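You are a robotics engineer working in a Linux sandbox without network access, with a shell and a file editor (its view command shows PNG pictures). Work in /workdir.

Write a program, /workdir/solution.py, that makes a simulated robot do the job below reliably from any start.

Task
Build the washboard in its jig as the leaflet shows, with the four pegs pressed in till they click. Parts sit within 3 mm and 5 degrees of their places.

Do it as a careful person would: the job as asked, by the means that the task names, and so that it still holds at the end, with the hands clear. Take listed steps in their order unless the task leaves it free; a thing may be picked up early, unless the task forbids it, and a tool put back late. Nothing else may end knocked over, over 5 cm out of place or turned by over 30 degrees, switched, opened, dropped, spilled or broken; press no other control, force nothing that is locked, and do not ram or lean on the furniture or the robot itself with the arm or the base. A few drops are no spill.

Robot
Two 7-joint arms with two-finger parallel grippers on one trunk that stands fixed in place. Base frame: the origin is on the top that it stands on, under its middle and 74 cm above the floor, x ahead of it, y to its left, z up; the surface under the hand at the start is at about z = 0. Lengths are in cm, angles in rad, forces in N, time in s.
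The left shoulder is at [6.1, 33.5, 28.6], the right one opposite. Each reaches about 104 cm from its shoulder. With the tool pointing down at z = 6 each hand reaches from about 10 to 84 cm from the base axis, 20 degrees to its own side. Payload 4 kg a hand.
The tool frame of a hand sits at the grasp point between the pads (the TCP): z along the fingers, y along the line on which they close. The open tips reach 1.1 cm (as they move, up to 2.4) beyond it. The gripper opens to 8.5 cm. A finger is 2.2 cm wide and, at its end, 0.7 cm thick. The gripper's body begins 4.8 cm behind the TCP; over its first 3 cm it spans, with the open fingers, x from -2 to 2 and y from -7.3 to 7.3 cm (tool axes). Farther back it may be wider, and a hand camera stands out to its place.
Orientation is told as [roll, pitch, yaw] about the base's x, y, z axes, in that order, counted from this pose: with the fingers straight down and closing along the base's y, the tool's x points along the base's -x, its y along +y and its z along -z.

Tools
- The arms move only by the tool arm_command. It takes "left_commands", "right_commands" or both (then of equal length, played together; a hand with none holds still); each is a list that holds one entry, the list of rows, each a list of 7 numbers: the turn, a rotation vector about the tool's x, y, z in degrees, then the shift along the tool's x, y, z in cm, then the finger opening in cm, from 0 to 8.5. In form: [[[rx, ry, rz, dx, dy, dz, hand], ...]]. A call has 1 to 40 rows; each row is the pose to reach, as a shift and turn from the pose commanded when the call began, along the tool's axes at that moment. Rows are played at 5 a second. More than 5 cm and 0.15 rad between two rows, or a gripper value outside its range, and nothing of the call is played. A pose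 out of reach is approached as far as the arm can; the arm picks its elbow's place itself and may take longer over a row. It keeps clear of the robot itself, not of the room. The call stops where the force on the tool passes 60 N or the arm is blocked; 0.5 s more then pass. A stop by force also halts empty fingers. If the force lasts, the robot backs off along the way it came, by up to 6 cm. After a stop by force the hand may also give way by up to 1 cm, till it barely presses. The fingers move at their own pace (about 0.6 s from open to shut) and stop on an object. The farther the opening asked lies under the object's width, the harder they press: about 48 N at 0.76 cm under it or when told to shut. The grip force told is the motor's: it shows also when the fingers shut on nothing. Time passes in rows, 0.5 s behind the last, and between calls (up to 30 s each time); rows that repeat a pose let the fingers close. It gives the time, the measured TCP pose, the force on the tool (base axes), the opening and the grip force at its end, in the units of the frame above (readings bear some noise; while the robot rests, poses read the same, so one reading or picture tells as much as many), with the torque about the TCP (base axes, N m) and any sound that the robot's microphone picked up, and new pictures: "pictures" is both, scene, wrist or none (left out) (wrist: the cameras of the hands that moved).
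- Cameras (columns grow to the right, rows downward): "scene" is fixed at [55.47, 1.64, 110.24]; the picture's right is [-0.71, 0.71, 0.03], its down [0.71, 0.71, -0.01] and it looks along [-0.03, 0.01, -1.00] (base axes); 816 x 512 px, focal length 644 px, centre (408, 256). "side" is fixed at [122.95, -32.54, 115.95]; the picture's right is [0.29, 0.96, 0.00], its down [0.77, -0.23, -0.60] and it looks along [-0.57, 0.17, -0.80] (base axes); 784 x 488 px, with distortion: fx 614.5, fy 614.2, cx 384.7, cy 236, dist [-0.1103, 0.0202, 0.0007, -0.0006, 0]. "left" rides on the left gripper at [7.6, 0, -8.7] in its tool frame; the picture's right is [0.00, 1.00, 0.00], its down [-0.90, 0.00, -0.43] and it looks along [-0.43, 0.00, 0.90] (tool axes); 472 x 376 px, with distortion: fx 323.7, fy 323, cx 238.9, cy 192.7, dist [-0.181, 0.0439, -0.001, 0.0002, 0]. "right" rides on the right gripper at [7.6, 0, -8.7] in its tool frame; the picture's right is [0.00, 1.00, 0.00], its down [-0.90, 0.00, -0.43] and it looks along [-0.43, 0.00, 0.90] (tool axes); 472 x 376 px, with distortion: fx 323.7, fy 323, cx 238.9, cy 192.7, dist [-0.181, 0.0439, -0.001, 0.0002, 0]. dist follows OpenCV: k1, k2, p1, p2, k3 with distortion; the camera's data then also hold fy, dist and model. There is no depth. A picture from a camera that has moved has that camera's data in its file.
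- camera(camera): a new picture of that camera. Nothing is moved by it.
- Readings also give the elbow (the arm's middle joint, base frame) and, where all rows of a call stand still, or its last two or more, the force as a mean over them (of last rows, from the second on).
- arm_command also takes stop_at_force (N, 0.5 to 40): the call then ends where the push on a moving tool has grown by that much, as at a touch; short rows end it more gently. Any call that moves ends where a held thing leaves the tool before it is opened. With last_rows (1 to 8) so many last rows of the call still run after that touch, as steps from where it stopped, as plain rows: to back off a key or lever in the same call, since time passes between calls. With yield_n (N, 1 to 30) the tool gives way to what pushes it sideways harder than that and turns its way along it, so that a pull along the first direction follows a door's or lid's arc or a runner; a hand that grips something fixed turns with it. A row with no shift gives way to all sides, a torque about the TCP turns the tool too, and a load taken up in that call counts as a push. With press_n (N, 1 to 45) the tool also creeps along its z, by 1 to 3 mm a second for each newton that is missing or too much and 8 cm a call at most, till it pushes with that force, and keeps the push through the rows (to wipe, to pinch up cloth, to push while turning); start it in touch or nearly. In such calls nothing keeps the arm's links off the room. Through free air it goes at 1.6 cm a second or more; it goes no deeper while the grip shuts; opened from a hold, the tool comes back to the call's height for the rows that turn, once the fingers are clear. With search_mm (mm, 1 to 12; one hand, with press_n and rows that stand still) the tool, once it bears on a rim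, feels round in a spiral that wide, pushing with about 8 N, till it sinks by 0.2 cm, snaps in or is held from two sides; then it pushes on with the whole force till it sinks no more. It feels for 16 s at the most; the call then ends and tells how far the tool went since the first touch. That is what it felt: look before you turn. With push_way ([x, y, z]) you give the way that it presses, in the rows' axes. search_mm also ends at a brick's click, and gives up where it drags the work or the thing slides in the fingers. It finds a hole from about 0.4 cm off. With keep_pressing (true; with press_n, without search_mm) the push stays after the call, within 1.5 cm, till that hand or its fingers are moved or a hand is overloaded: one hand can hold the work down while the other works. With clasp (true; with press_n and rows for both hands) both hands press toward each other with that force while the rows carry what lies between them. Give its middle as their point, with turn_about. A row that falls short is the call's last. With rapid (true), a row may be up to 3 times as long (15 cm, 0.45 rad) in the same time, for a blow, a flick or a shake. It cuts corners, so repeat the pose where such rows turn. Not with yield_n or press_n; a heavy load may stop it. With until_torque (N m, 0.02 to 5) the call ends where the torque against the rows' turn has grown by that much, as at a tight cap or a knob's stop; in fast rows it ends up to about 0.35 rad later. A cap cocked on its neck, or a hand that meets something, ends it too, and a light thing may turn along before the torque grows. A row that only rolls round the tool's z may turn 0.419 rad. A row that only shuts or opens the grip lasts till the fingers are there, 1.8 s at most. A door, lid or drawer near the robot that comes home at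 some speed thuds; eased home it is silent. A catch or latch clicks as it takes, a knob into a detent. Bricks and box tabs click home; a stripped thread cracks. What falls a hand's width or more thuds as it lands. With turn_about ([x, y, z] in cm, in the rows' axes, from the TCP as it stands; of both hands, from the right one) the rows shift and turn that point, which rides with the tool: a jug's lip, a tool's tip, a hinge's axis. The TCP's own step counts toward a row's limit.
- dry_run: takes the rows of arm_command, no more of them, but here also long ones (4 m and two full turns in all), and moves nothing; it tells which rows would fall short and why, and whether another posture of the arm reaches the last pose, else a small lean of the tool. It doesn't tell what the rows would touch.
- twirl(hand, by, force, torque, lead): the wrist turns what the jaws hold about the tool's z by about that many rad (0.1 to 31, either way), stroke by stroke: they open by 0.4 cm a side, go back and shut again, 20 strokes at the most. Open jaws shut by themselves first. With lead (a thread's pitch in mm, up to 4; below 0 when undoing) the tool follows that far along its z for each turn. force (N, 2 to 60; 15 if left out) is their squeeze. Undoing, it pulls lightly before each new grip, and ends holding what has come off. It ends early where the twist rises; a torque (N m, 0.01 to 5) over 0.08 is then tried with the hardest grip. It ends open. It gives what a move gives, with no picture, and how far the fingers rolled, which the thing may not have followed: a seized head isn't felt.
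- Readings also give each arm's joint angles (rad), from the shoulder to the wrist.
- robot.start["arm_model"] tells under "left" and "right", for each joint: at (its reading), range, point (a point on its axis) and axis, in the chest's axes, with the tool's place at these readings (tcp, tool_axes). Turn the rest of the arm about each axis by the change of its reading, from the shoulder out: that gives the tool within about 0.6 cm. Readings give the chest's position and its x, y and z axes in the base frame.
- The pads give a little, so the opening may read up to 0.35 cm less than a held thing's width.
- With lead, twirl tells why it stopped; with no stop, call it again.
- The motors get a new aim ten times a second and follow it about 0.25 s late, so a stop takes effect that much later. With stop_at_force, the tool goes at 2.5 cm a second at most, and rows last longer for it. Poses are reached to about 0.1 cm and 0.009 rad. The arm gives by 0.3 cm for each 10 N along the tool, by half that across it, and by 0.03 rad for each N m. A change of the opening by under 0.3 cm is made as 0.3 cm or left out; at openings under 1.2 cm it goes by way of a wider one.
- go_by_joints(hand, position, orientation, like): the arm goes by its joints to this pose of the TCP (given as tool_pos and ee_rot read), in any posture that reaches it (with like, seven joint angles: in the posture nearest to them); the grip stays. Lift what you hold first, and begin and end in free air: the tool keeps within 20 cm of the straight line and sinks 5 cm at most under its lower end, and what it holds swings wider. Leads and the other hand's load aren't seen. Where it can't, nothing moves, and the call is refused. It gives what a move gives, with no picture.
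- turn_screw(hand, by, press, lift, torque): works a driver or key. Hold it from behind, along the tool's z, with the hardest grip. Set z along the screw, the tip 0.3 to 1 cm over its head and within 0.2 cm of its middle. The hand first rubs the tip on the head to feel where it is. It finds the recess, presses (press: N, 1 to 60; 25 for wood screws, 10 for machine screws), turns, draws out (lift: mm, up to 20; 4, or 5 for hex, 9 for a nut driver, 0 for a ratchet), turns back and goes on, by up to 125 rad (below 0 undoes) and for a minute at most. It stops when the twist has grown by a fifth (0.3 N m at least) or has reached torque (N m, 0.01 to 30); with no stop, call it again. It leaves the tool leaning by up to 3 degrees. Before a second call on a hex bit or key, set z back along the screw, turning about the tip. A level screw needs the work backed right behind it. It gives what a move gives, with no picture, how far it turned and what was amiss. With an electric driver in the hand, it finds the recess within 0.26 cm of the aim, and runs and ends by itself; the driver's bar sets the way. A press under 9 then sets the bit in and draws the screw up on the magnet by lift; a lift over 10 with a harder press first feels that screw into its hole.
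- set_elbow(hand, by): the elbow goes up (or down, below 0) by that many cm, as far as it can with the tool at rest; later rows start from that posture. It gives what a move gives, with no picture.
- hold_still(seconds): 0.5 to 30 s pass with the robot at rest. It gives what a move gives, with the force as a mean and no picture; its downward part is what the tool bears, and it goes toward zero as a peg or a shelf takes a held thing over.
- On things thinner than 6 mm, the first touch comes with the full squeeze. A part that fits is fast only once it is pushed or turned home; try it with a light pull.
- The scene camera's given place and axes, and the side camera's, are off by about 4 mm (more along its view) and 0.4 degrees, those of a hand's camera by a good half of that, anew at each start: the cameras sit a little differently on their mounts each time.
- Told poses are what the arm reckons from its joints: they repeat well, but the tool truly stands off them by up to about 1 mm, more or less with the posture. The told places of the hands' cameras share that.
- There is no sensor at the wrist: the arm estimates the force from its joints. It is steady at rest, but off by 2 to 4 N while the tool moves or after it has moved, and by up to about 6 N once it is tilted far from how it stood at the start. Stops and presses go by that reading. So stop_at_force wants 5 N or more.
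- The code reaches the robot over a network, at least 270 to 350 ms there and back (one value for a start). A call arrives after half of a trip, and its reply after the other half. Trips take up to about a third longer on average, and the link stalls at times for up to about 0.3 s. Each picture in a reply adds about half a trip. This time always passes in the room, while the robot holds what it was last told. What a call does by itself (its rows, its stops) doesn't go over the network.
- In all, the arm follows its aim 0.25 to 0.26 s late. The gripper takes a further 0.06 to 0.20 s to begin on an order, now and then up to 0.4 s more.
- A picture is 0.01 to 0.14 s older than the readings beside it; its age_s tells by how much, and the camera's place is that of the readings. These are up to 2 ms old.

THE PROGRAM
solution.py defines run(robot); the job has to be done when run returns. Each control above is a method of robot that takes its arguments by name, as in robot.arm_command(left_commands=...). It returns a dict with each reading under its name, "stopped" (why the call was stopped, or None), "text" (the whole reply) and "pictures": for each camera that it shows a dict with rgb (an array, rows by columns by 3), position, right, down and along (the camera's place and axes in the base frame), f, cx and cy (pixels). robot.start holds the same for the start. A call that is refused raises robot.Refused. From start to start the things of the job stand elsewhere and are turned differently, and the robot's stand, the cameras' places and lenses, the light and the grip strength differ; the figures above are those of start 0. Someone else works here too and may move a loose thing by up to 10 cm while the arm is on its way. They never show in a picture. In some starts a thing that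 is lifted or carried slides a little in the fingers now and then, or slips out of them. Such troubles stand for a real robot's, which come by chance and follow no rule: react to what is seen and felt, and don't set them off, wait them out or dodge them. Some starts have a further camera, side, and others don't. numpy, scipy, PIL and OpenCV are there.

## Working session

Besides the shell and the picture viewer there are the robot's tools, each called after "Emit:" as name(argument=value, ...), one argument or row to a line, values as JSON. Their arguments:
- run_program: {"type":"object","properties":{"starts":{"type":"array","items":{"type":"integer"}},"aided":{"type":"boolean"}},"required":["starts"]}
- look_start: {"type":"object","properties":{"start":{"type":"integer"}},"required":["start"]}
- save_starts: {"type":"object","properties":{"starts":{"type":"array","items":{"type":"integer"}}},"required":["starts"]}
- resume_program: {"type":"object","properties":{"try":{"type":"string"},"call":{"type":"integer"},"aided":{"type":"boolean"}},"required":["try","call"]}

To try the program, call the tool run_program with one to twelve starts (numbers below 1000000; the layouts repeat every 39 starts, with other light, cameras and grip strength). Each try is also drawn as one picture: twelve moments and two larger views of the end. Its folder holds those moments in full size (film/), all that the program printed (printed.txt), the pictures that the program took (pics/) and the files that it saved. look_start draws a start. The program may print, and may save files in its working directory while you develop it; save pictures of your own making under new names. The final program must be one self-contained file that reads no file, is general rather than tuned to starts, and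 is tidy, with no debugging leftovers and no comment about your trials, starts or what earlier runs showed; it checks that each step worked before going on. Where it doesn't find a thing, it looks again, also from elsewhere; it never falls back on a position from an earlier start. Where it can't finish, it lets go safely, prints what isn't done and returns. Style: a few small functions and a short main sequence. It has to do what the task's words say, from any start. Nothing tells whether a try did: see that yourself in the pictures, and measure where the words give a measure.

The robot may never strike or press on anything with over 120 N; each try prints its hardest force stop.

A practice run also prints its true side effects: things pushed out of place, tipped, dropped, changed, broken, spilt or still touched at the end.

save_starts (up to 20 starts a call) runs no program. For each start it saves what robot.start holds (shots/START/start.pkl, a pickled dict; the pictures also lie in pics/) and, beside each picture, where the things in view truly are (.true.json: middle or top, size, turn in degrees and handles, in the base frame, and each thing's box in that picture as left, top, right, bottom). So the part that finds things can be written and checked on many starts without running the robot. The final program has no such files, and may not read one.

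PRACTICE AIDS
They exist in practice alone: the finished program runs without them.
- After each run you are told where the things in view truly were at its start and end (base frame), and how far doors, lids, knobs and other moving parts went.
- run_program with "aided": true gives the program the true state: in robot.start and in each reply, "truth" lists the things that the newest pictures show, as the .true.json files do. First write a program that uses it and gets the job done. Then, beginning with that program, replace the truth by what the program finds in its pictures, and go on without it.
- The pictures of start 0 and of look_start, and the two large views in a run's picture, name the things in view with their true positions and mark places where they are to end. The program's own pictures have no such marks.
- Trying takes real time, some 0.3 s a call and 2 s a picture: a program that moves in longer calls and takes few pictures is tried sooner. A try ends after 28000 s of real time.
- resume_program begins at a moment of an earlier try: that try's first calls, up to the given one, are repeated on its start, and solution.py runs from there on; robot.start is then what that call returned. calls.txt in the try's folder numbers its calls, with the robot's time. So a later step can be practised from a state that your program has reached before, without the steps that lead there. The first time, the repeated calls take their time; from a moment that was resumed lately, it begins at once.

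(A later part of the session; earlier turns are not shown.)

```bash
cd /workdir && cat src/40_arm.py src/50_find.py
```

```text
# ---------------------------------------------------------------- arms

DOWN = frame(axes=np.diag([-1.0, 1.0, -1.0]))   # the tool at roll, pitch and yaw 0
OPEN = 8.5
CARRY = 8.0                                     # loads go this high over the table, in case they slide in the fingers


def tip_reach(opening):
    """How far the finger tips reach beyond the TCP."""
    return np.interp(opening, [0, 2.5, 4.5, 6.5, 8.5], [2.4, 2.33, 2.12, 1.72, 1.1])


def finger_boxes(opening):
    """What the fingers hide from the hand's camera, in the tool's frame."""
    tip, half = tip_reach(opening), opening / 2
    return [box((0, side * y, z), size) for side in (-1, 1) for y, z, size in (
        (half + 0.35, tip - 1.9, (1.15, 0.45, 2.0)), (half + 1.0, tip - 2.3, (0.95, 0.45, 1.8)),
        (half + 1.9, tip - 5.6, (1.9, 1.9, 2.1)))]


def hand_balls(opening):
    """Balls (x, y, z, radius) that stand for the fingers and for the rest of the hand, in the tool's frame."""
    tip, half = tip_reach(opening), opening / 2
    finger = [(x, half + y, tip - z, 0.04) for x in np.linspace(-1.1, 1.1, 5)
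              for y, z in ((0, 0), (0.7, 0), (0, 0.7), (1.3, 0.7), (0, 1.5), (1.3, 1.5))]
    finger += [(x, half + 0.65, tip - z, 0.7) for x in (-0.5, 0.5) for z in (2.2, 3.2)]
    finger += [(x, y, z, 1.0) for x in (-0.8, 0.8) for y, z in (
        (half + 1.0, tip - 4.5), (half + 2.2, tip - 4.8), (3.2 + 0.7 * half, tip - 6.5), (5.4 + 0.25 * half, -6.8))]
    body = [(0, 0, -6.9, 2.1), (-4.2, 0, -10, 2.6), (8, 0, -10, 2.5), (6, -2.5, -15, 3), (6, 2.5, -15, 3)]
    body += [(0, 0, -z, 4.3 if z < 20 else 5.5) for z in (11, 15, 19, 23, 27, 31)]
    return np.r_[finger, np.multiply(finger, [1, -1, 1, 1])], np.array(body)


class Arm:
    """One arm: its readings, its reach and its plain moves."""

    def __init__(self, robot, hand):
        self.robot, self.hand, self.reply = robot, hand, robot.start
        self.aim, self.opening = self.pose, OPEN
        self.camera = inv(self.pose) @ View(robot.start["pictures"][hand]).told
        self.mount = np.eye(4)               # the camera's true pose in its told one
        self.load, self.hold = None, None    # what is in the hand, and its pose in the tool's frame
        self.width = 0.0                     # of the load, between the fingers
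        model = robot.start["arm_model"][hand]
        shoulder, elbow, wrist = np.array(model["point"])[[1, 3, 5]]
        self.shoulder = shoulder + robot.start["chest position"]
        self.lengths = norm(elbow - shoulder), norm(wrist - elbow), norm(model["tcp"] - wrist)
        self.signs, turned = [], np.eye(3)
        for axis, angle in zip(model["axis"], model["at"]):
            straight = turned.T @ axis
            self.signs.append(np.sign(straight.sum()))
            turned = turned @ turn(*straight * angle)[:3, :3]

    def reading(self, name):
        return self.reply[f"{self.hand}_{name}"]

    @property
    def pose(self):
        return frame(self.reading("tool_pos"), Rotation.from_euler("xyz", self.reading("ee_rot")).as_matrix()) @ DOWN

    @property
    def gap(self):
        return self.reading("finger_gap")

    def posture(self, poses):
        """For an array of tool poses, with the elbow up: joint angles, elbow, wrist, and room left in the joints."""
        upper, fore, hand = self.lengths
        wrist = poses[:, :3, 3] - hand * poses[:, :3, 2]
        out = wrist - self.shoulder
        span, bearing = norm(out, axis=1), np.arctan2(out[:, 1], out[:, 0])
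        bend = np.arccos(np.clip((span ** 2 - upper ** 2 - fore ** 2) / (2 * upper * fore), -1, 1))
        lean = np.arccos(out[:, 2] / span) - np.arctan2(fore * np.sin(bend), upper + fore * np.cos(bend))
        elbow = self.shoulder + Rotation.from_euler("ZY", np.c_[bearing, lean]).apply(upper * UP)
        rest = Rotation.from_euler("ZY", np.c_[bearing, lean + bend]).inv().as_matrix() @ poses[:, :3, :3]
        roll, flex = np.arctan2(rest[:, 1, 2], rest[:, 0, 2]), np.arccos(np.clip(rest[:, 2, 2], -1, 1))
        spin = np.arctan2(-rest[:, 2, 1], rest[:, 2, 0])
        room = np.min([(upper + fore - 0.9 - span) / 10, (span - 30) / 10, 1.9 - np.abs(roll),
                       flex - 0.35, 1.97 - flex, 2.8 - np.abs(spin)], axis=0)
        return np.c_[bearing, lean, 0 * lean, bend, roll, flex, spin] * self.signs, elbow, wrist, room

    def across(self, poses):
        """For an array of tool poses: a cost for reaching over to the other arm's side."""
        return np.maximum(0, -np.sign(self.shoulder[1]) * poses[:, 1, 3] - 15) / 20

    def drawn_in(self, poses):
        """The poses, with those beyond the arm's reach moved level toward the shoulder."""
        upper, fore, hand = self.lengths
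        out = poses[:, :3, 3] - hand * poses[:, :3, 2] - self.shoulder
        radius = norm(out[:, :2], axis=1)
        limit = np.sqrt(np.maximum((upper + fore - 1.0) ** 2 - out[:, 2] ** 2, 1)) - 0.6 * np.maximum(out[:, 2] - 27, 0)
        poses = poses.copy()
        poses[:, :2, 3] -= out[:, :2] * np.maximum(0, 1 - limit / radius)[:, None]
        return poses

    def raised(self, pose, by):
        return self.drawn_in((shift(z=by) @ pose)[None])[0]

    def clearance(self, poses, opening, boxes, carried=np.zeros((0, 3))):
        """For an array of tool poses: how near hand, arm and carried points come to the boxes."""
        _, elbow, wrist, _ = self.posture(poses)
        links = np.stack([elbow + (end - elbow) * k for end in (wrist, self.shoulder) for k in (0.2, 0.4, 0.6, 0.8)], 1)
        free = gaps(links, 5, boxes)
        for balls in filter(len, (*hand_balls(opening), np.pad(carried, ((0, 0), (0, 1))))):
            centres = balls[:, :3] @ poses[:, :3, :3].transpose(0, 2, 1) + poses[:, None, :3, 3]
            free = np.minimum(free, gaps(centres, balls[:, 3], boxes))
        return free

    def play(self, poses, **options):
        """Run through the poses; True if nothing stopped the arm."""
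        for first in range(0, len(poses), 24):
            changes = [untwist(inv(self.aim) @ pose) for pose in poses[first:first + 24]]
            rows = [[*np.degrees(six[3:]).tolist(), *six[:3].tolist(), min(float(self.opening), OPEN)] for six in changes]
            self.reply = self.robot.arm_command(**{f"{self.hand}_commands": [rows]}, **options)
            done = not self.reply["stopped"] and "out of reach" not in self.reply["text"]
            self.aim = poses[first:first + 24][-1] if done and "press_n" not in options else self.pose
            if self.load:
                self.load.pose = self.pose @ self.hold
                if self.gap < min(0.7, self.width / 2):
                    lost, self.load = self.load, None
                    raise Stuck(f"the {lost.kind} slipped out of the hand", lost)
            if not done:
                return False
        return True

    def arrive(self, poses):
        """Run through poses in free air, and learn from where the arm ends how its aim lies."""
        turned = np.cumsum([angle_between(a, b) for a, b in zip([self.aim, *poses], poses)])
        for stretch in np.split(np.array([*poses, poses[-1]]), np.flatnonzero(np.diff(turned // 1.0)) + 1):
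            start = self.aim
            if not self.play(stretch):
                why = self.reply["stopped"] or "out of reach"
                self.retrace([start, *stretch])
                raise Stuck(f"the {self.hand} arm was stopped on its way: {why}")
            if turned[-1] > 0.3 and abs(self.reading("joint angles")[2]) > 0.3:     # turning the hand lowers the elbow
                self.reply = self.robot.set_elbow(hand=self.hand, by=15)
        error = untwist(inv(self.aim) @ self.pose)
        self.aim = self.aim @ twist(error * (1 if norm(error[:3]) > 0.2 else 0.4))

    def retrace(self, way):
        """Go back a little along the poses by which the arm came to a stop."""
        reached = np.argmin([distance(pose, self.aim) + 30 * angle_between(pose, self.aim) for pose in way])
        back = [self.aim, *way[:max(reached, 1)][::-1][:3]]
        self.play([pose for a, b in zip(back, back[1:]) for pose in line(a, b, 2.5)])

    def go(self, pose, step=2.5):
        self.arrive(line(self.aim, pose, step))

    def rise_to(self, height):
        self.play(line(self.aim, self.raised(self.aim, max(0, height - self.aim[2, 3])), 2.5))

    def load_boxes(self):
        return placed(self.hold, self.load.shape.boxes) if self.load else []

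    def way_to(self, pose, boxes):
        return route(self, self.aim, pose, boxes, max(self.gap, self.opening), self.load_boxes())

    def travel(self, pose, boxes):
        poses = self.way_to(pose, boxes)
        if poses is None:
            raise Stuck(f"the {self.hand} arm has no free way")
        self.arrive(poses)

    def feel(self, pose, force, step=0.12):
        """Move gently to the pose; True if it met no such force."""
        return self.play(line(self.aim, pose, step), stop_at_force=force)

    def settle(self, pose, tips):
        """Hover at the pose, with the tips (points in the tool's frame) as exactly over their places as may be.

        The arm leaves out very small steps, so each correction is made by way of a larger one.
        """
        places, aim = apply(pose, tips), pose
        about = frame(places.mean(0))
        levers = np.cross(UP, places - places.mean(0))
        for tolerance in np.linspace(0.02, 0.05, 7):
            if not self.play([*line(self.aim, about @ level(0, 0, 0.5, 0.03) @ inv(about) @ aim, 2), aim, aim]):
                raise Stuck(f"the {self.hand} arm was stopped over its place")
            miss = (places - apply(self.pose, tips)) * [1, 1, 0]
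            if norm(miss, axis=1).max() < tolerance:
                return
            yaw = np.sum(levers * miss) / (np.sum(levers ** 2) + 20)
            aim = about @ level(*0.7 * miss.mean(0), 0.7 * yaw) @ inv(about) @ aim

    def set_opening(self, opening):
        self.opening = opening
        self.play([self.aim] * 3)

    def go_by_joints(self, pose):
        angles = Rotation.from_matrix((pose @ DOWN)[:3, :3]).as_euler("xyz")
        self.reply = self.robot.go_by_joints(hand=self.hand, position=pose[:3, 3].tolist(), orientation=angles.tolist(),
                                             like=self.posture(pose[None])[0][0].tolist())
        self.aim = self.pose
        self.go(pose)

    def look(self, at_load=False):
        picture = self.robot.camera(camera=self.hand)["pictures"][self.hand]
        tool = View(picture).told @ inv(self.camera)
        in_front = [*finger_boxes(self.gap), *([] if at_load else self.load_boxes())]
        return View(picture, self.mount, tool, placed(tool, in_front))

    def looking_at(self, point, axes, away):
        """The tool pose with these axes that has the point in the middle of the picture, so far away."""
        camera = frame(axes=axes[:3, :3]) @ self.camera
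        return frame(point - away * camera[:3, 2] - camera[:3, 3], axes[:3, :3])


def lean_and_yaw(pose):
    lean = swing(-UP, pose[:3, 2])
    return lean, heading(turn(*-lean) @ pose @ DOWN)


def arch(start, end, height, winding):
    """Poses that rise to a height, cross over while they turn the given way round, and come down."""
    (lean, yaw), (end_lean, end_yaw) = lean_and_yaw(start), lean_and_yaw(end)
    spin = wrap(end_yaw - yaw) + 2 * np.pi * winding
    top, end_top = shift(z=height - start[2, 3]) @ start, shift(z=height - end[2, 3]) @ end
    count = int(max(distance(top, end_top) / 2.5, (abs(spin) + norm(end_lean - lean)) / 0.13)) + 1
    across = [frame(top[:3, 3] + k * (end_top - top)[:3, 3]) @ turn(*lean + k * (end_lean - lean))
              @ turn(z=yaw + k * spin) @ DOWN for k in np.linspace(0, 1, count + 1)[1:]]
    return np.array([*line(start, top, 2.5), *across, *line(end_top, end, 2.5)])


def route(arm, start, end, boxes, opening, load=(), margins=(1.5, 0.5, 0.2)):
    """A free way from one tool pose to another, as low as may be; None if there is none.

    load is the boxes of what the hand carries, in the tool's frame.
    """
    carried = box_points(load)
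    lowest = max(start[2, 3], end[2, 3])
    if len(carried) and norm((end - start)[:2, 3]) > 9:
        lowest = max(lowest, start[2, 3] + CARRY - apply(start, carried)[:, 2].min())
    heights = [*np.arange(lowest, max(lowest, 42) + 1, 3), *np.arange(lowest - 5, 22, -5)]
    spin = wrap(lean_and_yaw(end)[1] - lean_and_yaw(start)[1])
    for margin, height, winding in product(margins, heights, (0, -np.sign(spin))):
        poses = arm.drawn_in(arch(start, end, height, winding))
        poses[-1] = end
        if arm.posture(poses)[3].min() < min(0, arm.posture(start[None])[3][0]) - 0.1:
            continue
        from_ends = np.minimum(*(norm(poses[:, :3, 3] - pose[:3, 3], axis=1) for pose in (start, end)))
        if np.all(arm.clearance(poses, opening, boxes, carried) > np.minimum(margin, 0.25 * from_ends - 0.3)):
            return [pose for a, b in zip([start, *poses], poses) for pose in line(a, b, 4.5, 0.14)]
    return None


# ---------------------------------------------------------------- finding things

TABLE = box((50, 0, -10), (200, 200, 10))
WHOLE_TABLE = (45, -5), (40, 50)                # its middle and half its size
CELL = 1 / 3                                    # of the maps that things are looked for in
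DARK, BRIGHT, RED, PALE = (-1, 0, 0), (1, 0, 0), (1, -1, 0), (-1, 1, 0)   # weights of log red, green and blue
GREY, PLUM = (-1, 0, 1), (1, -2, 1)
PEG_TINT = PLUM, 0.12                           # and by how much a peg has more of it than what is around it


def ring(inner, outer, z, counts, x=0.0, y=0.0):
    """Pairs of points, one on an inner and one on an outer rectangle."""
    pairs = []
    for side in (-1, 1):
        pairs += [((x + k, y + side * inner[1], z), (x + k, y + side * outer[1], z))
                  for k in np.linspace(-inner[0], inner[0], counts[0] + 2)[1:-1]]
        pairs += [((x + side * inner[0], y + k, z), (x + side * outer[0], y + k, z))
                  for k in np.linspace(-inner[1], inner[1], counts[1] + 2)[1:-1]]
    return pairs


def cue(tint, contrast, share, *pairs):
    """In each pair of points the first has more of the tint, by about the contrast, in this share of the views."""
    return tint, contrast, share, np.concatenate(pairs).astype(float)


def tray_look(least, half_x, half_y, counts):
    rim = ring((half_x - 0.6, half_y - 0.6), (half_x + 0.6, half_y + 0.6), 0.6, counts)
    return Look(least, [0], 120, [cue(PALE, 0.1, 0.5, rim)])


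def lying_look(tint, contrast, pairs, lie):
    return Look(0.36, pairs[0][0][2] + UNDER, 72, [cue(tint, contrast, 0.5, pairs)], lie)


# How a thing looks from above: the least merit of a find, the heights and the number of headings to try,
# the cues, and the thing's pose in the level frame that the cues are given in.
Look = namedtuple("Look", "least heights headings cues lie", defaults=[np.eye(4)])
UNDER = np.array([0, 0.9, 2, 3.2])              # how high what a fallen part lies on may be
LABELS = [((x, 3, 1), (x, -3, 1)) for x in (-16.8, -16, -15.2, -14.4, 14.8, 15.6, 16.4, 17.2)]
SHEET = [ring((19.5, 0), (23, 6), z, (count, 1), y=z / 2 - 9.4) for z, count in ((8, 0), (16, 0), (24, 6))]
LEG_CUES = [cue(DARK, 0.9, 0.5, *(ring((0.2, 0.25), (1.15, 1.2), 1, (1, 1), x) for x in MORTISES))]
RAIL_CUES = [cue(DARK, 0.7, 0.6, ring((0, 0), (0.55, 0.55), RAIL_END, (1, 1))),
             cue(RED, 0.15, 0.9, *(ring((0.3, 0.3), (2.6, 2.6), z, (1, 1)) for z in (-4.4, 0.6, 5.6)))]
HEAD_CUES = [cue(tint, contrast, 0.6, ring((0.5, 0.5), (1.5, 1.5), 0, (3, 3))) for tint, contrast in ((DARK, 0.35), PEG_TINT)]
LAID_OUT = {
    "jig": Look(0.25, [0], 180, [cue(DARK, 0.5, 0.5, ring((18.2, 3.2), (19.8, 4.8), 0.5, (10, 4)), LABELS)]),
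    "leaflet": Look(0.15, [0], 90, [cue(GREY, 0.4, 0.8, ring((19.5, 8.2), (22.5, 11.2), 0, (8, 4)), *SHEET)]),
    "leg": Look(0.4, [1.8], 240, LEG_CUES),
    "rail": Look(0.22, [9.4], 1, RAIL_CUES),
    "head board": Look(0.25, [7.3], 72, [cue(RED, 0.4, 0.5, *(ring((2.4, 0), (3.8, 2.5), z, (3, 1)) for z in (-2.3, 1.7, 5.7)))]),
    "ribbed panel": Look(0.18, [7.3], 72, [cue(GREY, 0.3, 0.8, *(ring((5.5, 0), (7, 2.5), z, (4, 1)) for z in (-2.3, 1.7, 5.7)))]),
    "rail tray": tray_look(0.18, 6.5, 12, (6, 10)),
    "leg tray": tray_look(0.15, 18.5, 6, (14, 5)),
    "panel tray": tray_look(0.18, 7.5, 8.5, (7, 8)),
}
FALLEN = {
    "leg": [Look(0.36, 1 + UNDER, 240, LEG_CUES)],
    "rail": [Look(0.22, RAIL_END + UNDER, 1, RAIL_CUES),
             lying_look(BRIGHT, 0.2, ring((7, 0.8), (7.2, 1.7), 1.2, (8, 0)), turn(y=np.pi / 2)),
             lying_look(DARK, 0.4, ring((7, 0), (7, 0.8), 1.2, (8, 0)), turn(y=np.pi / 2))],     # with a groove on top
    "head board": [lying_look(RED, 0.4, ring((2.3, 5.8), (3.7, 7.2), 0.3, (3, 6)), turn(x=np.pi / 2))],
    "ribbed panel": [lying_look(GREY, 0.4, ring((5.3, 5.6), (6.9, 7.3), 0.3, (5, 5)), turn(x=np.pi / 2))],
    "peg": [Look(0.3, [0.8, 1.7, 2.9], 1, HEAD_CUES, shift(z=-PEG_HALF / 2))],
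}
PEG_ON_TOP = FALLEN["peg"][0]._replace(heights=[19])


def tint_map(views, tinted, points, share):
    """The tint that a share of the views has at a grid of points; NaN where none shows them."""
    layers = np.sort([sample(image, view.pixels(points)) for view, image in zip(views, tinted)], axis=0)
    rank = np.maximum(np.isfinite(layers).sum(0, keepdims=True) - 1, 0) * (1 - share)
    return np.mean([np.take_along_axis(layers, k.astype(int), 0)[0] for k in (rank, rank + 0.5)], axis=0)


def scan(views, look, middle, half, masks, count):
    """For each height of a look: the poses in a rectangle of the table that best have it, with scores from 0 to 1."""
    yaws = np.arange(look.headings) * 2 * np.pi / look.headings
    corner, (rows, columns) = np.subtract(middle[:2], half), (int(2 * size / CELL) for size in half)
    tints = [[view.tinted(tint, masks) / contrast for view in views] for tint, contrast, _, _ in look.cues]
    for height in look.heights:
        scores = np.zeros((len(yaws), rows, columns), np.float32)
        for tinted, (_, _, share, pairs) in zip(tints, look.cues):
            margin = int(norm(pairs[..., :2], axis=-1).max() / CELL) + 2
            ground = corner + CELL * (np.dstack(np.indices((rows + 2 * margin, columns + 2 * margin))) - margin)
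            for z in np.unique(pairs[..., 2]):
                plane = tint_map(views, tinted, np.dstack([ground, np.full(ground.shape[:2], height + z)]), share)
                for yaw, score in zip(yaws, scores):
                    for ends in np.rint(apply(turn(z=yaw), pairs[pairs[:, 0, 2] == z])[..., :2] / CELL).astype(int) + margin:
                        more, less = (plane[i:i + rows, j:j + columns] for i, j in ends)
                        score += np.fmin(np.fmax(more - less, 0), 1) / (len(pairs) * len(look.cues))
        best = scores.max(0)
        peaks = np.argwhere(best == cv2.dilate(best, np.ones((9, 9))))
        for i, j in peaks[np.argsort(-best[tuple(peaks.T)])[:count]]:
            yield level(*corner + CELL * np.array([i, j]), height, yaws[scores[:, i, j].argmax()]) @ look.lie, best[i, j]


SWAYS = [shift(y=y + 6.5 * lean) @ turn(lean, 0, yaw) for y, lean, yaw in product((-1.2, 0, 1.2), (-0.04, 0.04), (-0.15, 0, 0.15))]
RIBS = [shift(count * RIB) for count in (-2, -1, 1, 2)]
TILTS = [turn(*0.2 * axis) for axis in (*np.eye(3), *-np.eye(3))]
CHANGES = {   # by kind, and whether it has fallen: the changes of a pose that a fit does not find by itself
    ("leaflet", False): [shift(y=y) for y in (-1.5, 1.5)],
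    ("leg", False): [shift(z=-0.8), *(shift(z=-0.3) @ turn(roll) for roll in (-0.25, 0.25))],
    ("rail", False): [turn(z=k * np.pi / 6) for k in range(1, 6)],
    ("head board", False): SWAYS,
    ("ribbed panel", False): SWAYS + RIBS,
    ("leg", True): [*TILTS, turn(y=-0.1), turn(y=0.1), shift(z=-0.8), shift(z=0.8)],
    ("rail", True): [*TILTS, shift(z=-1.5), shift(z=1.5), *(turn(z=k * np.pi / 6) for k in range(1, 6))],
    ("head board", True): [*TILTS, shift(y=-0.8), shift(y=0.8)],
    ("ribbed panel", True): [*TILTS, shift(y=-0.8), shift(y=0.8), turn(y=np.pi / 2), *RIBS],
}


def best_fit(views, thing, boxes):
    """The best fit near the thing's last pose, or near those that its likely changes lead to."""
    changes = [np.eye(4), *CHANGES.get((thing.kind, thing.fallen), [])]
    best = thing.pose, 0.0
    for _ in range(3):
        start = best[0]
        best = best_of([best, *(fit(views, Thing(thing.kind, start @ change), thing.spread, boxes) for change in changes)])
        if best[1] < 0.15 or (distance(best[0], start) < 0.3 and angle_between(best[0], start) < 0.1):
            break
    return best


def apart(a, b):
    return norm((a.pose - b.pose)[:3, 3] * [1, 1, 0.5]) > 1.6


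def credit(thing, boxes, slack):
    """1 for a thing that may lie where it is; less if it would be in the air, or sunk into the table or the boxes."""
    if not thing.fallen or thing.kind == "peg":
        return 1
    points = box_points(thing.boxes(), 1)
    here, lower = gaps(np.array([points, points - slack * UP]), 0, [TABLE, *boxes])
    return 1 if here > -slack and lower < min(0, here - 0.1) else 0.6


def surest(rated, count):
    """So many of the things with the highest ratings, no two in one place; each entry begins with rating and thing."""
    kept = []
    for entry in sorted(rated, key=lambda entry: -entry[0]):
        if len(kept) < count and all(apart(entry[1], other[1]) for other in kept):
            kept.append(entry)
    return kept


def confirm(views, guesses, known, count):
    """So many of the guesses, the surest first, as far as the edges in the pictures bear them out.

    A guess is a rating, a thing, and its score in units of the least merit. Pegs are too small for
    this: they are taken on their score.
    """
    finds = []
    for rating, thing, score in sorted(guesses, key=lambda guess: -guess[0]):
        if score > 1 and (len(finds) < count or rating > finds[-1][0]):
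            thing.pose, support = (thing.pose, 1) if thing.kind == "peg" else best_fit(views, thing, known)
            support *= credit(thing, known, 0.6)
            if score * support > 1:
                finds = surest([*finds, (rating * support, thing)], count)
    return [thing for _, thing in finds]


def head_of(pose):
    return apply(pose, PEG_HALF / 2 * UP)


def peg_pose(head, slant, yaw):
    return frame(head) @ turn(z=yaw) @ turn(y=slant) @ shift(z=-PEG_HALF / 2)


def at_rest(pose, boxes):
    """A peg's pose set plumb or level if it nearly is, and with its head on what is under it.

    Of a plumb peg the pictures show only the head: if that is high, the peg stands on its shank.
    """
    head, slant = head_of(pose), np.arccos(np.clip(pose[2, 2], -1, 1))
    column = head * [1, 1, 0] + np.arange(0, head[2], 0.02)[:, None] * UP
    ground = column[gaps(column[:, None], 0, boxes) < 0, 2].max(initial=0)
    if min(slant, np.pi - slant) < 0.3:
        slant = np.pi * (max(ground, head[2] - PEG_HALF / 2) < 1.9)
    elif abs(slant - np.pi / 2) < 0.08:
        slant = np.pi / 2
    radii, heights = np.array([Peg.radii[3:], Peg.heights[3:]])
    resting = ground + np.max(radii * np.sin(slant) - (heights - PEG_HALF / 2) * np.cos(slant))
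    head[2] = resting if abs(resting - head[2]) < 0.7 else head[2]
    return peg_pose(head, slant, np.arctan2(pose[1, 2], pose[0, 2]))


def stands_out(views, thing, boxes):
    """How much of the thing's outline is clearly darker inside than outside, from 0 to 1."""
    steps = [np.zeros(30)]
    for view, edges in (sighting(view, thing, thing.pose, boxes) for view in views):
        if len(edges):
            pixels, _, normals, darker = drawn_edges(view, edges, inv(view.pose) @ thing.pose)
            inside, outside = sample(view.rgb[..., 0], np.array([pixels + by * darker * normals for by in (2.5, -2.5)]))
            steps.append(np.clip((outside - inside) / CLEAR, -1, 1))
    return np.concatenate(steps).mean()


def peg_at(views, near, boxes):
    """The pose of a peg whose head is near this point, and how well the pictures bear it out.

    Its colour tells it from its shadow; its edges then give the exact place.
    """
    def resting(pictures, pose, freedom, reaches):
        spread = freedom * np.array([0.4, 0.4, 0.4, 0.2, 0.2, 0.001])
        pose = at_rest(fit(pictures, Thing("peg", pose), spread, boxes, reaches=reaches, play=0.05)[0], boxes)
        spread = freedom * np.array([0.4, 0.4, 0.001, 0.001, 0.001, 0.15])
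        return fit(pictures, Thing("peg", pose), spread, boxes, frame(head_of(pose)), reaches=reaches[-3:], play=0.05)

    def rated(pose):
        pose, support = resting(views, resting(plum, pose, 1, (8, 5, 3, 2, 2))[0], 0.3, (2.5, 2, 2))
        return pose, 0.7 * stands_out(plum, Thing("peg", pose), boxes) + 0.3 * support

    plum = [view.in_tint(*PEG_TINT) for view in views]
    slants = [(0, 0), (np.pi, 0), *((np.pi / 2, k * np.pi / 6) for k in range(12)), *((2.2, k * np.pi / 4) for k in range(8))]
    look = Look(0, np.maximum(near[2] + np.array([-1, 0, 1]), 0.6), 1, HEAD_CUES)
    return best_of([rated(peg_pose(spot[:3, 3], *way)) for spot, _ in scan(views, look, near, (2.5, 2.5), [], 1) for way in slants])
```

```bash
cd /workdir && cat src/60_bench.py src/80_pegs.py src/90_main.py
```

```text
# ---------------------------------------------------------------- the bench

COUNTS = {"leg": 2, "rail": 4, "peg": 4}           # of all other kinds there is one
TRAYS = {"rail tray": "rail", "panel tray": "ribbed panel", "leg tray": "leg"}   # and what is on its side toward -x
LOOKOUTS = ((42, 36, 40, -1.57, 0), (66, 28, 36, np.pi, 0.45), (62, 10, 36, np.pi, 0.3), (46, 8, 38, 1.4, 0),
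            (30, 20, 40, np.pi, 0))                # x, y, z, yaw and tilt of the left tool; the right one mirrors them
AROUND = [turn(z=yaw) for yaw in np.arange(24) * np.pi / 12]
IN_HAND = np.array([0.4, 0.06, 0.4, 0.01, 0.05, 0.01])   # how far a load may have moved, along and about the tool's axes
WALL = box((-38, 0, 50), (10, 100, 50))            # the table ends at a wall; in the frame of the rail tray
BORNE_OUT = 0.4                                    # the least support of a measurement


def bears_out(pose, support, before):
    """Whether to believe a measurement; less will do if it shows no change."""
    return support > BORNE_OUT or (support > 0.7 * BORNE_OUT and distance(pose, before) < 0.12)


class Bench:
    """The arms and all that is known of the things on the table."""

    def __init__(self, robot):
        self.robot = robot
        self.arms = [Arm(robot, "left"), Arm(robot, "right")]
        self.things = []
        self.leads = {}      # by kind: places to look near
        self.refuted = []    # things that turned out not to be there
        self.hints = []      # things as they would be if they had slipped into their seat
        self.tried = []      # tool poses at which a part was to be taken: if it is still there, others are better

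    def all(self, kind, built=None):
        return [thing for thing in self.things if thing.kind == kind and built in (None, thing.built)]

    def missing(self, kind):
        return COUNTS.get(kind, 1) - len(self.all(kind))

    def forget(self, thing):
        self.things.remove(thing)
        self.leads[thing.kind] = [thing.pose[:3, 3], *self.leads.get(thing.kind, [])[-1:]]

    def boxes(self, *but):
        """The boxes of all things on the table but these, which may also be given by their kind."""
        but = [*but, *(arm.load for arm in self.arms)]
        return [one for thing in self.things if thing not in but and thing.kind not in but for one in thing.boxes()]

    def solids(self, arm, *but):
        """What the arm has to keep clear of; the other one is at rest by then, unless it holds something."""
        other, = (one for one in self.arms if one is not arm)
        upper_arm = box(other.shoulder + (2, 0, 18), (7, 5, 26))
        hand = [box(self.lookout(other, 0)[:3, 3] + 20 * UP, (8, 6, 22))]
        if other.load:
            hand = [box(ball[:3], [0.9 * ball[3]] * 3) for ball in hand_balls(other.gap)[1]]
            hand = placed(other.pose, hand + other.load_boxes())
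        wall = [one for tray in self.all("rail tray") for one in placed(tray.pose, [WALL])]
        return [TABLE, *wall, upper_arm, *hand, *self.boxes(*but)]

    def free(self, arm, poses):
        """At which of the poses the arm and its load are well clear of everything."""
        return arm.clearance(poses, max(arm.gap, arm.opening), self.solids(arm), box_points(arm.load_boxes())) > 1.2

    @staticmethod
    def lookout(arm, number, aside=0.0):
        """A pose high over the table; the first is where the arm rests."""
        x, y, z, yaw, tilt = LOOKOUTS[number]
        side = np.sign(arm.shoulder[1])
        return level(x - 4 * aside, side * (y + 6 * aside), z, side * (yaw + 0.4 * aside)) @ DOWN @ turn(y=tilt)

    def wake(self):
        """Raise both arms and bring them to rest in the posture that all later moves start from."""
        for arm in self.arms:
            calibrate(arm, [], [])
            arm.rise_to(38)
        for arm in self.arms:
            arm.go_by_joints(self.lookout(arm, 0))

    def rest(self, arm):
        if distance(arm.aim, self.lookout(arm, 0)) > 1:
            arm.travel(self.lookout(arm, 0), self.solids(arm))

    def travel(self, arm, pose):
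        """Take the arm to the pose clear of everything, with the other arm out of the way."""
        for other in self.arms:
            if other is not arm and not other.load:
                self.rest(other)
        if not arm.way_to(pose, self.solids(arm)):
            self.rest(arm)
        arm.travel(pose, self.solids(arm))

    def views_from(self, arm, poses, opening=OPEN):
        """Pictures from the poses, or from higher up where something is near; some may be out of reach."""
        views, arm.opening = [], 0 if arm.load else opening
        for pose in poses:
            tries = np.array([arm.raised(pose, by) for by in (0, 3, 6, 10)])
            free = self.free(arm, tries)
            if free.any() and arm.way_to(tries[free][0], self.solids(arm)):
                self.travel(arm, tries[free][0])
                views.append(arm.look())
        return views

    def look_over(self, arm, pose, height):
        """Two pictures from above a tool pose, one from each side."""
        across = pose[:3, 1] * [1, 1, 0] / norm(pose[:2, 1])
        sides = [arm.raised(frame(side * across) @ pose, height) for side in (-4, 4)]
        return self.views_from(arm, sorted(sides, key=lambda side: distance(side, arm.aim)), 6.5)

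    def look_closely(self, arms, point, nearest, *but, facing=None):
        """Three pictures of a point, side by side, from where a hand has the best view of it past all things but these.

        facing is the direction from which it is seen best, if that is not from above.
        """
        around, boxes, options = point + np.r_[np.eye(3), -np.eye(2, 3)], self.boxes(*but), []
        for arm in arms:
            arm.opening = 0 if arm.load else OPEN
            for way, tilt, farther in product(AROUND[::2], (0, 0.45 if facing is None else -0.4), (0, 5, 11)):
                middle = arm.looking_at(point, way @ DOWN @ turn(y=tilt), nearest + farther)
                poses = np.array([middle @ shift(y=y) for y in (-5, 0, 5)])
                room = arm.posture(poses)[3].min()
                if room > 0 and self.free(arm, poses).all():
                    hid = np.mean([hidden(eye, around, boxes) for eye in (poses @ arm.camera)[:, :3, 3]])
                    slant = tilt / 3 if facing is None else 2 * facing @ (middle @ arm.camera)[:3, 2]
                    effort = distance(arm.aim, middle) / 200 + angle_between(arm.aim, middle) / 30 + arm.across(poses).max()
                    options.append((hid + farther / 30 + slant + effort - min(room, 0.4), arm, poses))
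        return self.views_from(*min(options, key=lambda option: option[0])[1:]) if options else []

    def measure(self, views, thing, spread=None, pivot=None):
        """Correct the pose of a thing that has hardly moved; True if the pictures bear it out."""
        pose, support = refit(views, thing, thing.spread if spread is None else spread, self.boxes(thing), pivot)
        if thing.kind == "peg":
            plum = [view.in_tint(*PEG_TINT) for view in views]
            support = max(support, stands_out(plum, Thing("peg", pose), self.boxes(thing)))
        seen = bears_out(pose, support, thing.pose)
        if seen:
            thing.pose = pose
        return seen

    def measure_load(self, arm, freedom=1.0):
        """Correct how the load sits in the hand, unless it is hidden; False if the picture does not bear it out."""
        view = arm.look(at_load=True)
        arm.load.pose = view.tool @ arm.hold
        shown, whole = (len(sighting(view, arm.load, arm.load.pose, boxes)[1]) for boxes in (self.boxes(), []))
        if shown < whole / 2:
            return True
        pivot = level(*apply(view.tool, (0, 0, 1.8)), heading(view.tool @ turn(z=np.pi / 2)) - np.pi / 2)
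        spread = IN_HAND * freedom * [0.2 if arm.load.kind == "peg" else 1, 1, 1, 1, 1, 1]
        far = {"rail": 5.0, "peg": 0.5}.get(arm.load.kind, 2.0) * spread[2] / IN_HAND[2]
        slides = [(0, 0, -by, 0, 0, 0) for by in np.arange(0.4, far, 0.4)]
        pose, support = refit([view], arm.load, spread, self.boxes(), pivot, slides)
        seen = bears_out(pose, support, arm.load.pose)
        if seen:
            arm.load.pose, arm.hold = pose, inv(view.tool) @ pose
        return seen


# ---------------------------------------------------------------- taking stock


def guesses(bench, views, kind, anyhow):
    """Where things of a kind may be, as confirm() takes them; anyhow, if they may have fallen."""
    def rated(pose, fallen, score, odds):
        thing = Thing(kind, pose, fallen)
        doubts = sum(not apart(thing, other) for other in bench.refuted if other.kind == kind)
        new = all(apart(thing, other) for other in bench.all(kind))
        return score * odds * 0.5 ** doubts * credit(thing, boxes, 1.3) * new, thing, score * new

    boxes = bench.boxes()
    looks = [(LAID_OUT[kind], False, bench.boxes(*TRAYS))] if kind in LAID_OUT else []
    looks += [(look, True, bench.boxes("jig", *TRAYS)) for look in FALLEN.get(kind, []) if anyhow]
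    regions = [(place, (12, 12) if kind in TRAYS else (25, 25), 1.0) for place in bench.leads.get(kind, [])]
    regions += [] if kind in TRAYS else [(*WHOLE_TABLE, 0.6)]
    found = [rated(hint.pose, True, 2.2, 1.0) for hint in bench.hints if hint.kind == kind != "peg"]
    for look, fallen, masks in looks:
        found += surest([rated(pose, fallen, score / look.least, odds) for middle, half, odds in regions
                         for pose, score in scan(views, look, middle, half, masks, 12)], 5 + 3 * bench.missing(kind))
    if kind == "peg" and bench.hints[0].kind == "peg":
        found += [rated(pose, True, score / PEG_ON_TOP.least, 0.8)
                  for pose, score in scan(views, PEG_ON_TOP, bench.all("jig")[0].pose[:3, 3], (18, 18), [], 6)]
    return found


def search(bench, views, kind, anyhow=False):
    """Add the things of a kind that are still missing, as far as the pictures show them, and give them."""
    count = bench.missing(kind)
    found = confirm(views, guesses(bench, views, kind, anyhow), bench.boxes(), count) if count else []
    bench.things += found
    return found


def search_tray(bench, views, kind):
    """Look for a tray under the parts that were laid out on it."""
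    parts = [part.pose[:3, 3] for part in bench.all(TRAYS[kind], False) if not part.fallen]
    if parts:
        bench.leads.setdefault(kind, [np.median(parts, axis=0)])
    for tray in search(bench, views, kind):
        if apply(inv(tray.pose), bench.leads[kind][0])[0] > 0:
            tray.pose = tray.pose @ turn(z=np.pi)
        if kind == "rail tray":
            bench.leads["peg"] = [tray.pose[:3, 3]]
            bench.refuted += [Thing("peg", tray.pose @ shift(-3.2, y, 1.5)) for y in HOLDERS]    # the dark sockets


def still_stands(bench, views, part):
    """False if pictures from afar and from near show that a built part is not in its place."""
    def gone(pictures):
        return 0 < refit(pictures, part, part.spread, bench.boxes(part))[1] < 0.35

    return not (gone(views) and gone(bench.look_closely(bench.arms, part.pose[:3, 3], 34, part)))


def recheck(bench, views):
    """Follow the jig with what is built in it, and forget the parts that are not where they were."""
    for jig in bench.all("jig"):
        before = jig.pose
        if not bench.measure(views, jig):
            bench.forget(jig)
            if not search(bench, views, "jig"):
                bench.things.append(jig)
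        for thing in bench.things:
            if thing.built:
                thing.pose = bench.all("jig")[0].pose @ inv(before) @ thing.pose
    bench.things = [thing for thing in bench.things if thing.built or thing.kind != "peg"]
    for thing in bench.things[:]:
        if thing.built:
            if thing.kind in ("leg", "rail") and not still_stands(bench, views, thing):
                bench.forget(thing)
        elif not bench.measure(views, thing) and thing.kind in FALLEN:
            bench.forget(thing)


def survey(bench):
    """Look the table over, again from other places if need be, till all that is needed has been found."""
    kinds = ["leg", "jig", "head board", "leaflet", "rail", "ribbed panel"]
    kinds += ["peg"] * (len(bench.all("leg", True)) == 2)
    first = not bench.things
    for aside in (0, 1, -0.5):
        seen = {arm: bench.views_from(arm, [bench.lookout(arm, k, aside) for k in range(len(LOOKOUTS))]) for arm in bench.arms}
        views = sum(seen.values(), [])
        recheck(bench, views)
        for kind in kinds:
            for lead in bench.leads.get(kind, [])[:1] if bench.missing(kind) and not first else []:
                views += bench.look_closely(bench.arms, lead * [1, 1, 0] + 5 * aside * UP, 46)
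            if first and kind == "ribbed panel":
                bench.leads[kind] = [board.pose[:3, 3] for board in bench.all("head board")]
            search(bench, views, kind, anyhow=not first or aside != 0)
            if first and kind in ("leg", "rail"):
                for arm in bench.arms:
                    calibrate(arm, seen[arm], [*bench.all("leg"), *bench.all("rail"), *bench.all("jig")])
        for kind in TRAYS:
            search_tray(bench, views, kind)
        if not any(map(bench.missing, kinds)):
            break


# ---------------------------------------------------------------- pegs


def start_peg(bench, seat):
    """Put a peg so far into the hole that it stays there; gives the peg."""
    arm = bring(bench, seat)
    peg, arm.load.built = arm.load, True
    release(arm)
    return peg


def above_peg(bench, peg):
    """The arm that is easiest with its shut fingers just over the peg, and its pose there."""
    poses = frame(peg.pose[:3, 3] + (PEG_HALF + tip_reach(0) + 0.8) * UP) @ np.array(AROUND) @ DOWN
    costs = {(arm, k): distance(arm.aim, pose) / 100 + angle_between(arm.aim, pose) / 10 - min(room, 0.5)
             for arm in bench.arms for k, (pose, room) in enumerate(zip(poses, arm.posture(poses)[3]))}
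    arm, k = min(costs, key=costs.get)
    return arm, poses[k]


def press(bench, peg, hole):
    """Press the peg with the shut fingers, harder and harder, till it clicks."""
    arm, above = above_peg(bench, peg)
    home = hole.pose[2, 3] + PEG_HALF + tip_reach(0) - 0.04
    arm.opening = 0
    bench.travel(arm, arm.raised(above, 2))
    arm.settle(above, np.array([tip_reach(0) * UP]))
    if arm.feel(shift(z=home - 0.7 - above[2, 3]) @ arm.aim, 6):
        raise Stuck("there is no peg in the hole", peg)
    for force in (20, 32, 45):
        arm.play([arm.aim] * 10, press_n=force)
        clicked = "snap" in str(arm.reply.get("heard"))
        if clicked:
            break
    peg.pressed = abs(arm.pose[2, 3] - home) < (0.4 if clicked else 0.15)
    peg.pose = hole.pose @ shift(z=0.1)
    arm.go(shift(z=2) @ above)
    if not peg.pressed:
        raise Stuck("the peg does not go home", peg)


# ---------------------------------------------------------------- the job

ATTEMPTS = 6                                       # at one step of the leaflet


def in_jig(jig):
    return Seat("leg", [jig], lambda: jig.pose @ shift(z=JIG_TOP + 1), [np.eye(4)], 1.2, (-15, 15))


def in_mortise(leg, x):
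    return Seat("rail", [leg], lambda: leg.pose @ shift(x, z=1 + RAIL_BODY), EITHER_WAY, RAIL_END - RAIL_BODY)


def lined_up(things, spots, z):
    """The level pose, z higher than the things, whose x axis best has them at these spots."""
    places = np.array([thing.pose[:3, 3] for thing in things])
    along = (spots - np.mean(spots)) @ places
    return level(*places.mean(0) + z * UP, np.arctan2(along[1], along[0])) @ shift(-np.mean(spots))


def in_grooves(kind, rails):
    spots = np.array([-0.5, 0.5]) * distance(rails[0].pose, rails[1].pose)
    height = BOARD_HALF_HEIGHT - RAIL_BODY
    return Seat(kind, rails, lambda: lined_up(rails, spots, height), EITHER_WAY, RAIL_BODY + RAIL_END, spots)


def on_tenons(holes):
    """The leg sticks just short of the rails' shoulders while it is held, and settles once it is let go."""
    depth = RAIL_END - RAIL_BODY
    return Seat("leg", holes, lambda: lined_up(holes, MORTISES, 1 - depth), [shift(z=0.4)], depth, MORTISES)


def in_hole(hole, depth=0.5):
    """A peg that is only started."""
    return Seat("peg", [hole], lambda: hole.pose @ shift(z=PEG_HALF - depth), AROUND, depth)


def build(bench):
    """Do those steps of the leaflet that are still to do."""
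    def fill(seat, step=put_in):
        return built_in(bench, seat) or step(bench, seat)

    if bench.missing("jig"):
        raise Stuck("the jig is not to be found")
    leg = fill(in_jig(*bench.all("jig")))
    rails = [fill(in_mortise(leg, x)) for x in MORTISES]
    fill(in_grooves("head board", rails[:2]))
    fill(in_grooves("ribbed panel", rails[2:]))
    holes = [Thing("hole", rail.pose @ shift(z=RAIL_END)) for rail in rails]
    fill(on_tenons(holes))
    if not bench.all("peg"):
        survey(bench)
    for hole in holes:
        peg = fill(in_hole(hole), start_peg)
        if not peg.pressed:
            press(bench, peg, hole)


def attempt(step, bench, *more):
    """Run a step; if it does not work out, say why and give False."""
    try:
        step(bench, *more)
        return True
    except (Stuck, bench.robot.Refused) as trouble:
        print(trouble)
        if isinstance(trouble, Stuck) and trouble.astray:
            bench.forget(trouble.astray)
        return False


def put_back(bench, arm):
    """Put the load back where it was taken."""
    part = arm.load
    if part.fallen or part.kind == "leg":
        set_down(bench, arm, part.source)
    else:
        insert(bench, arm, Seat(part.kind, [], lambda: part.source, [], 2.4), np.eye(4))
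        release(arm)


def let_go(bench, arm):
    """Lower the load till something bears it, and let it go."""
    part = arm.load
    arm.feel(shift(z=-box_points(part.boxes())[:, 2].min()) @ arm.aim, 6, step=0.3)
    part.fallen = True
    release(arm)


def withdraw(bench, arm):
    """Raise the empty hand and bring it to rest."""
    if arm.opening == 0:
        arm.set_opening(min(arm.gap + SPARE, OPEN))
    arm.rise_to(32)
    if arm.way_to(bench.lookout(arm, 0), bench.solids(arm)):
        bench.rest(arm)
    else:
        arm.rise_to(44)
        arm.go_by_joints(bench.lookout(arm, 0))


def back_off(bench):
    """Put back what a hand holds, and bring both arms to rest."""
    for arm in bench.arms:
        for step in (put_back, let_go):
            if arm.load:
                attempt(step, bench, arm)
    for arm in bench.arms:
        if distance(arm.aim, bench.lookout(arm, 0)) > 1:
            attempt(withdraw, bench, arm)


def still_to_do(bench):
    done = [thing.kind for thing in bench.things if thing.built and (thing.kind != "peg" or thing.pressed)]
    left = {kind: COUNTS.get(kind, 1) - done.count(kind) for kind in ("leg", "rail", *BOARDS, "peg")}
    return ", ".join(f"{count} x {kind}" for kind, count in left.items() if count)


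def finish(bench):
    """Build, and after each trouble look the table over and go on, as long as that leads somewhere."""
    failures = Counter()
    while failures[still_to_do(bench)] < ATTEMPTS:
        back_off(bench)
        if attempt(survey, bench) and attempt(build, bench):
            break
        failures[still_to_do(bench)] += 1
    back_off(bench)
    print(f"not in place: {still_to_do(bench)}" if still_to_do(bench) else "the washboard is built")


def run(robot):
    bench = Bench(robot)
    attempt(Bench.wake, bench)
    finish(bench)
```

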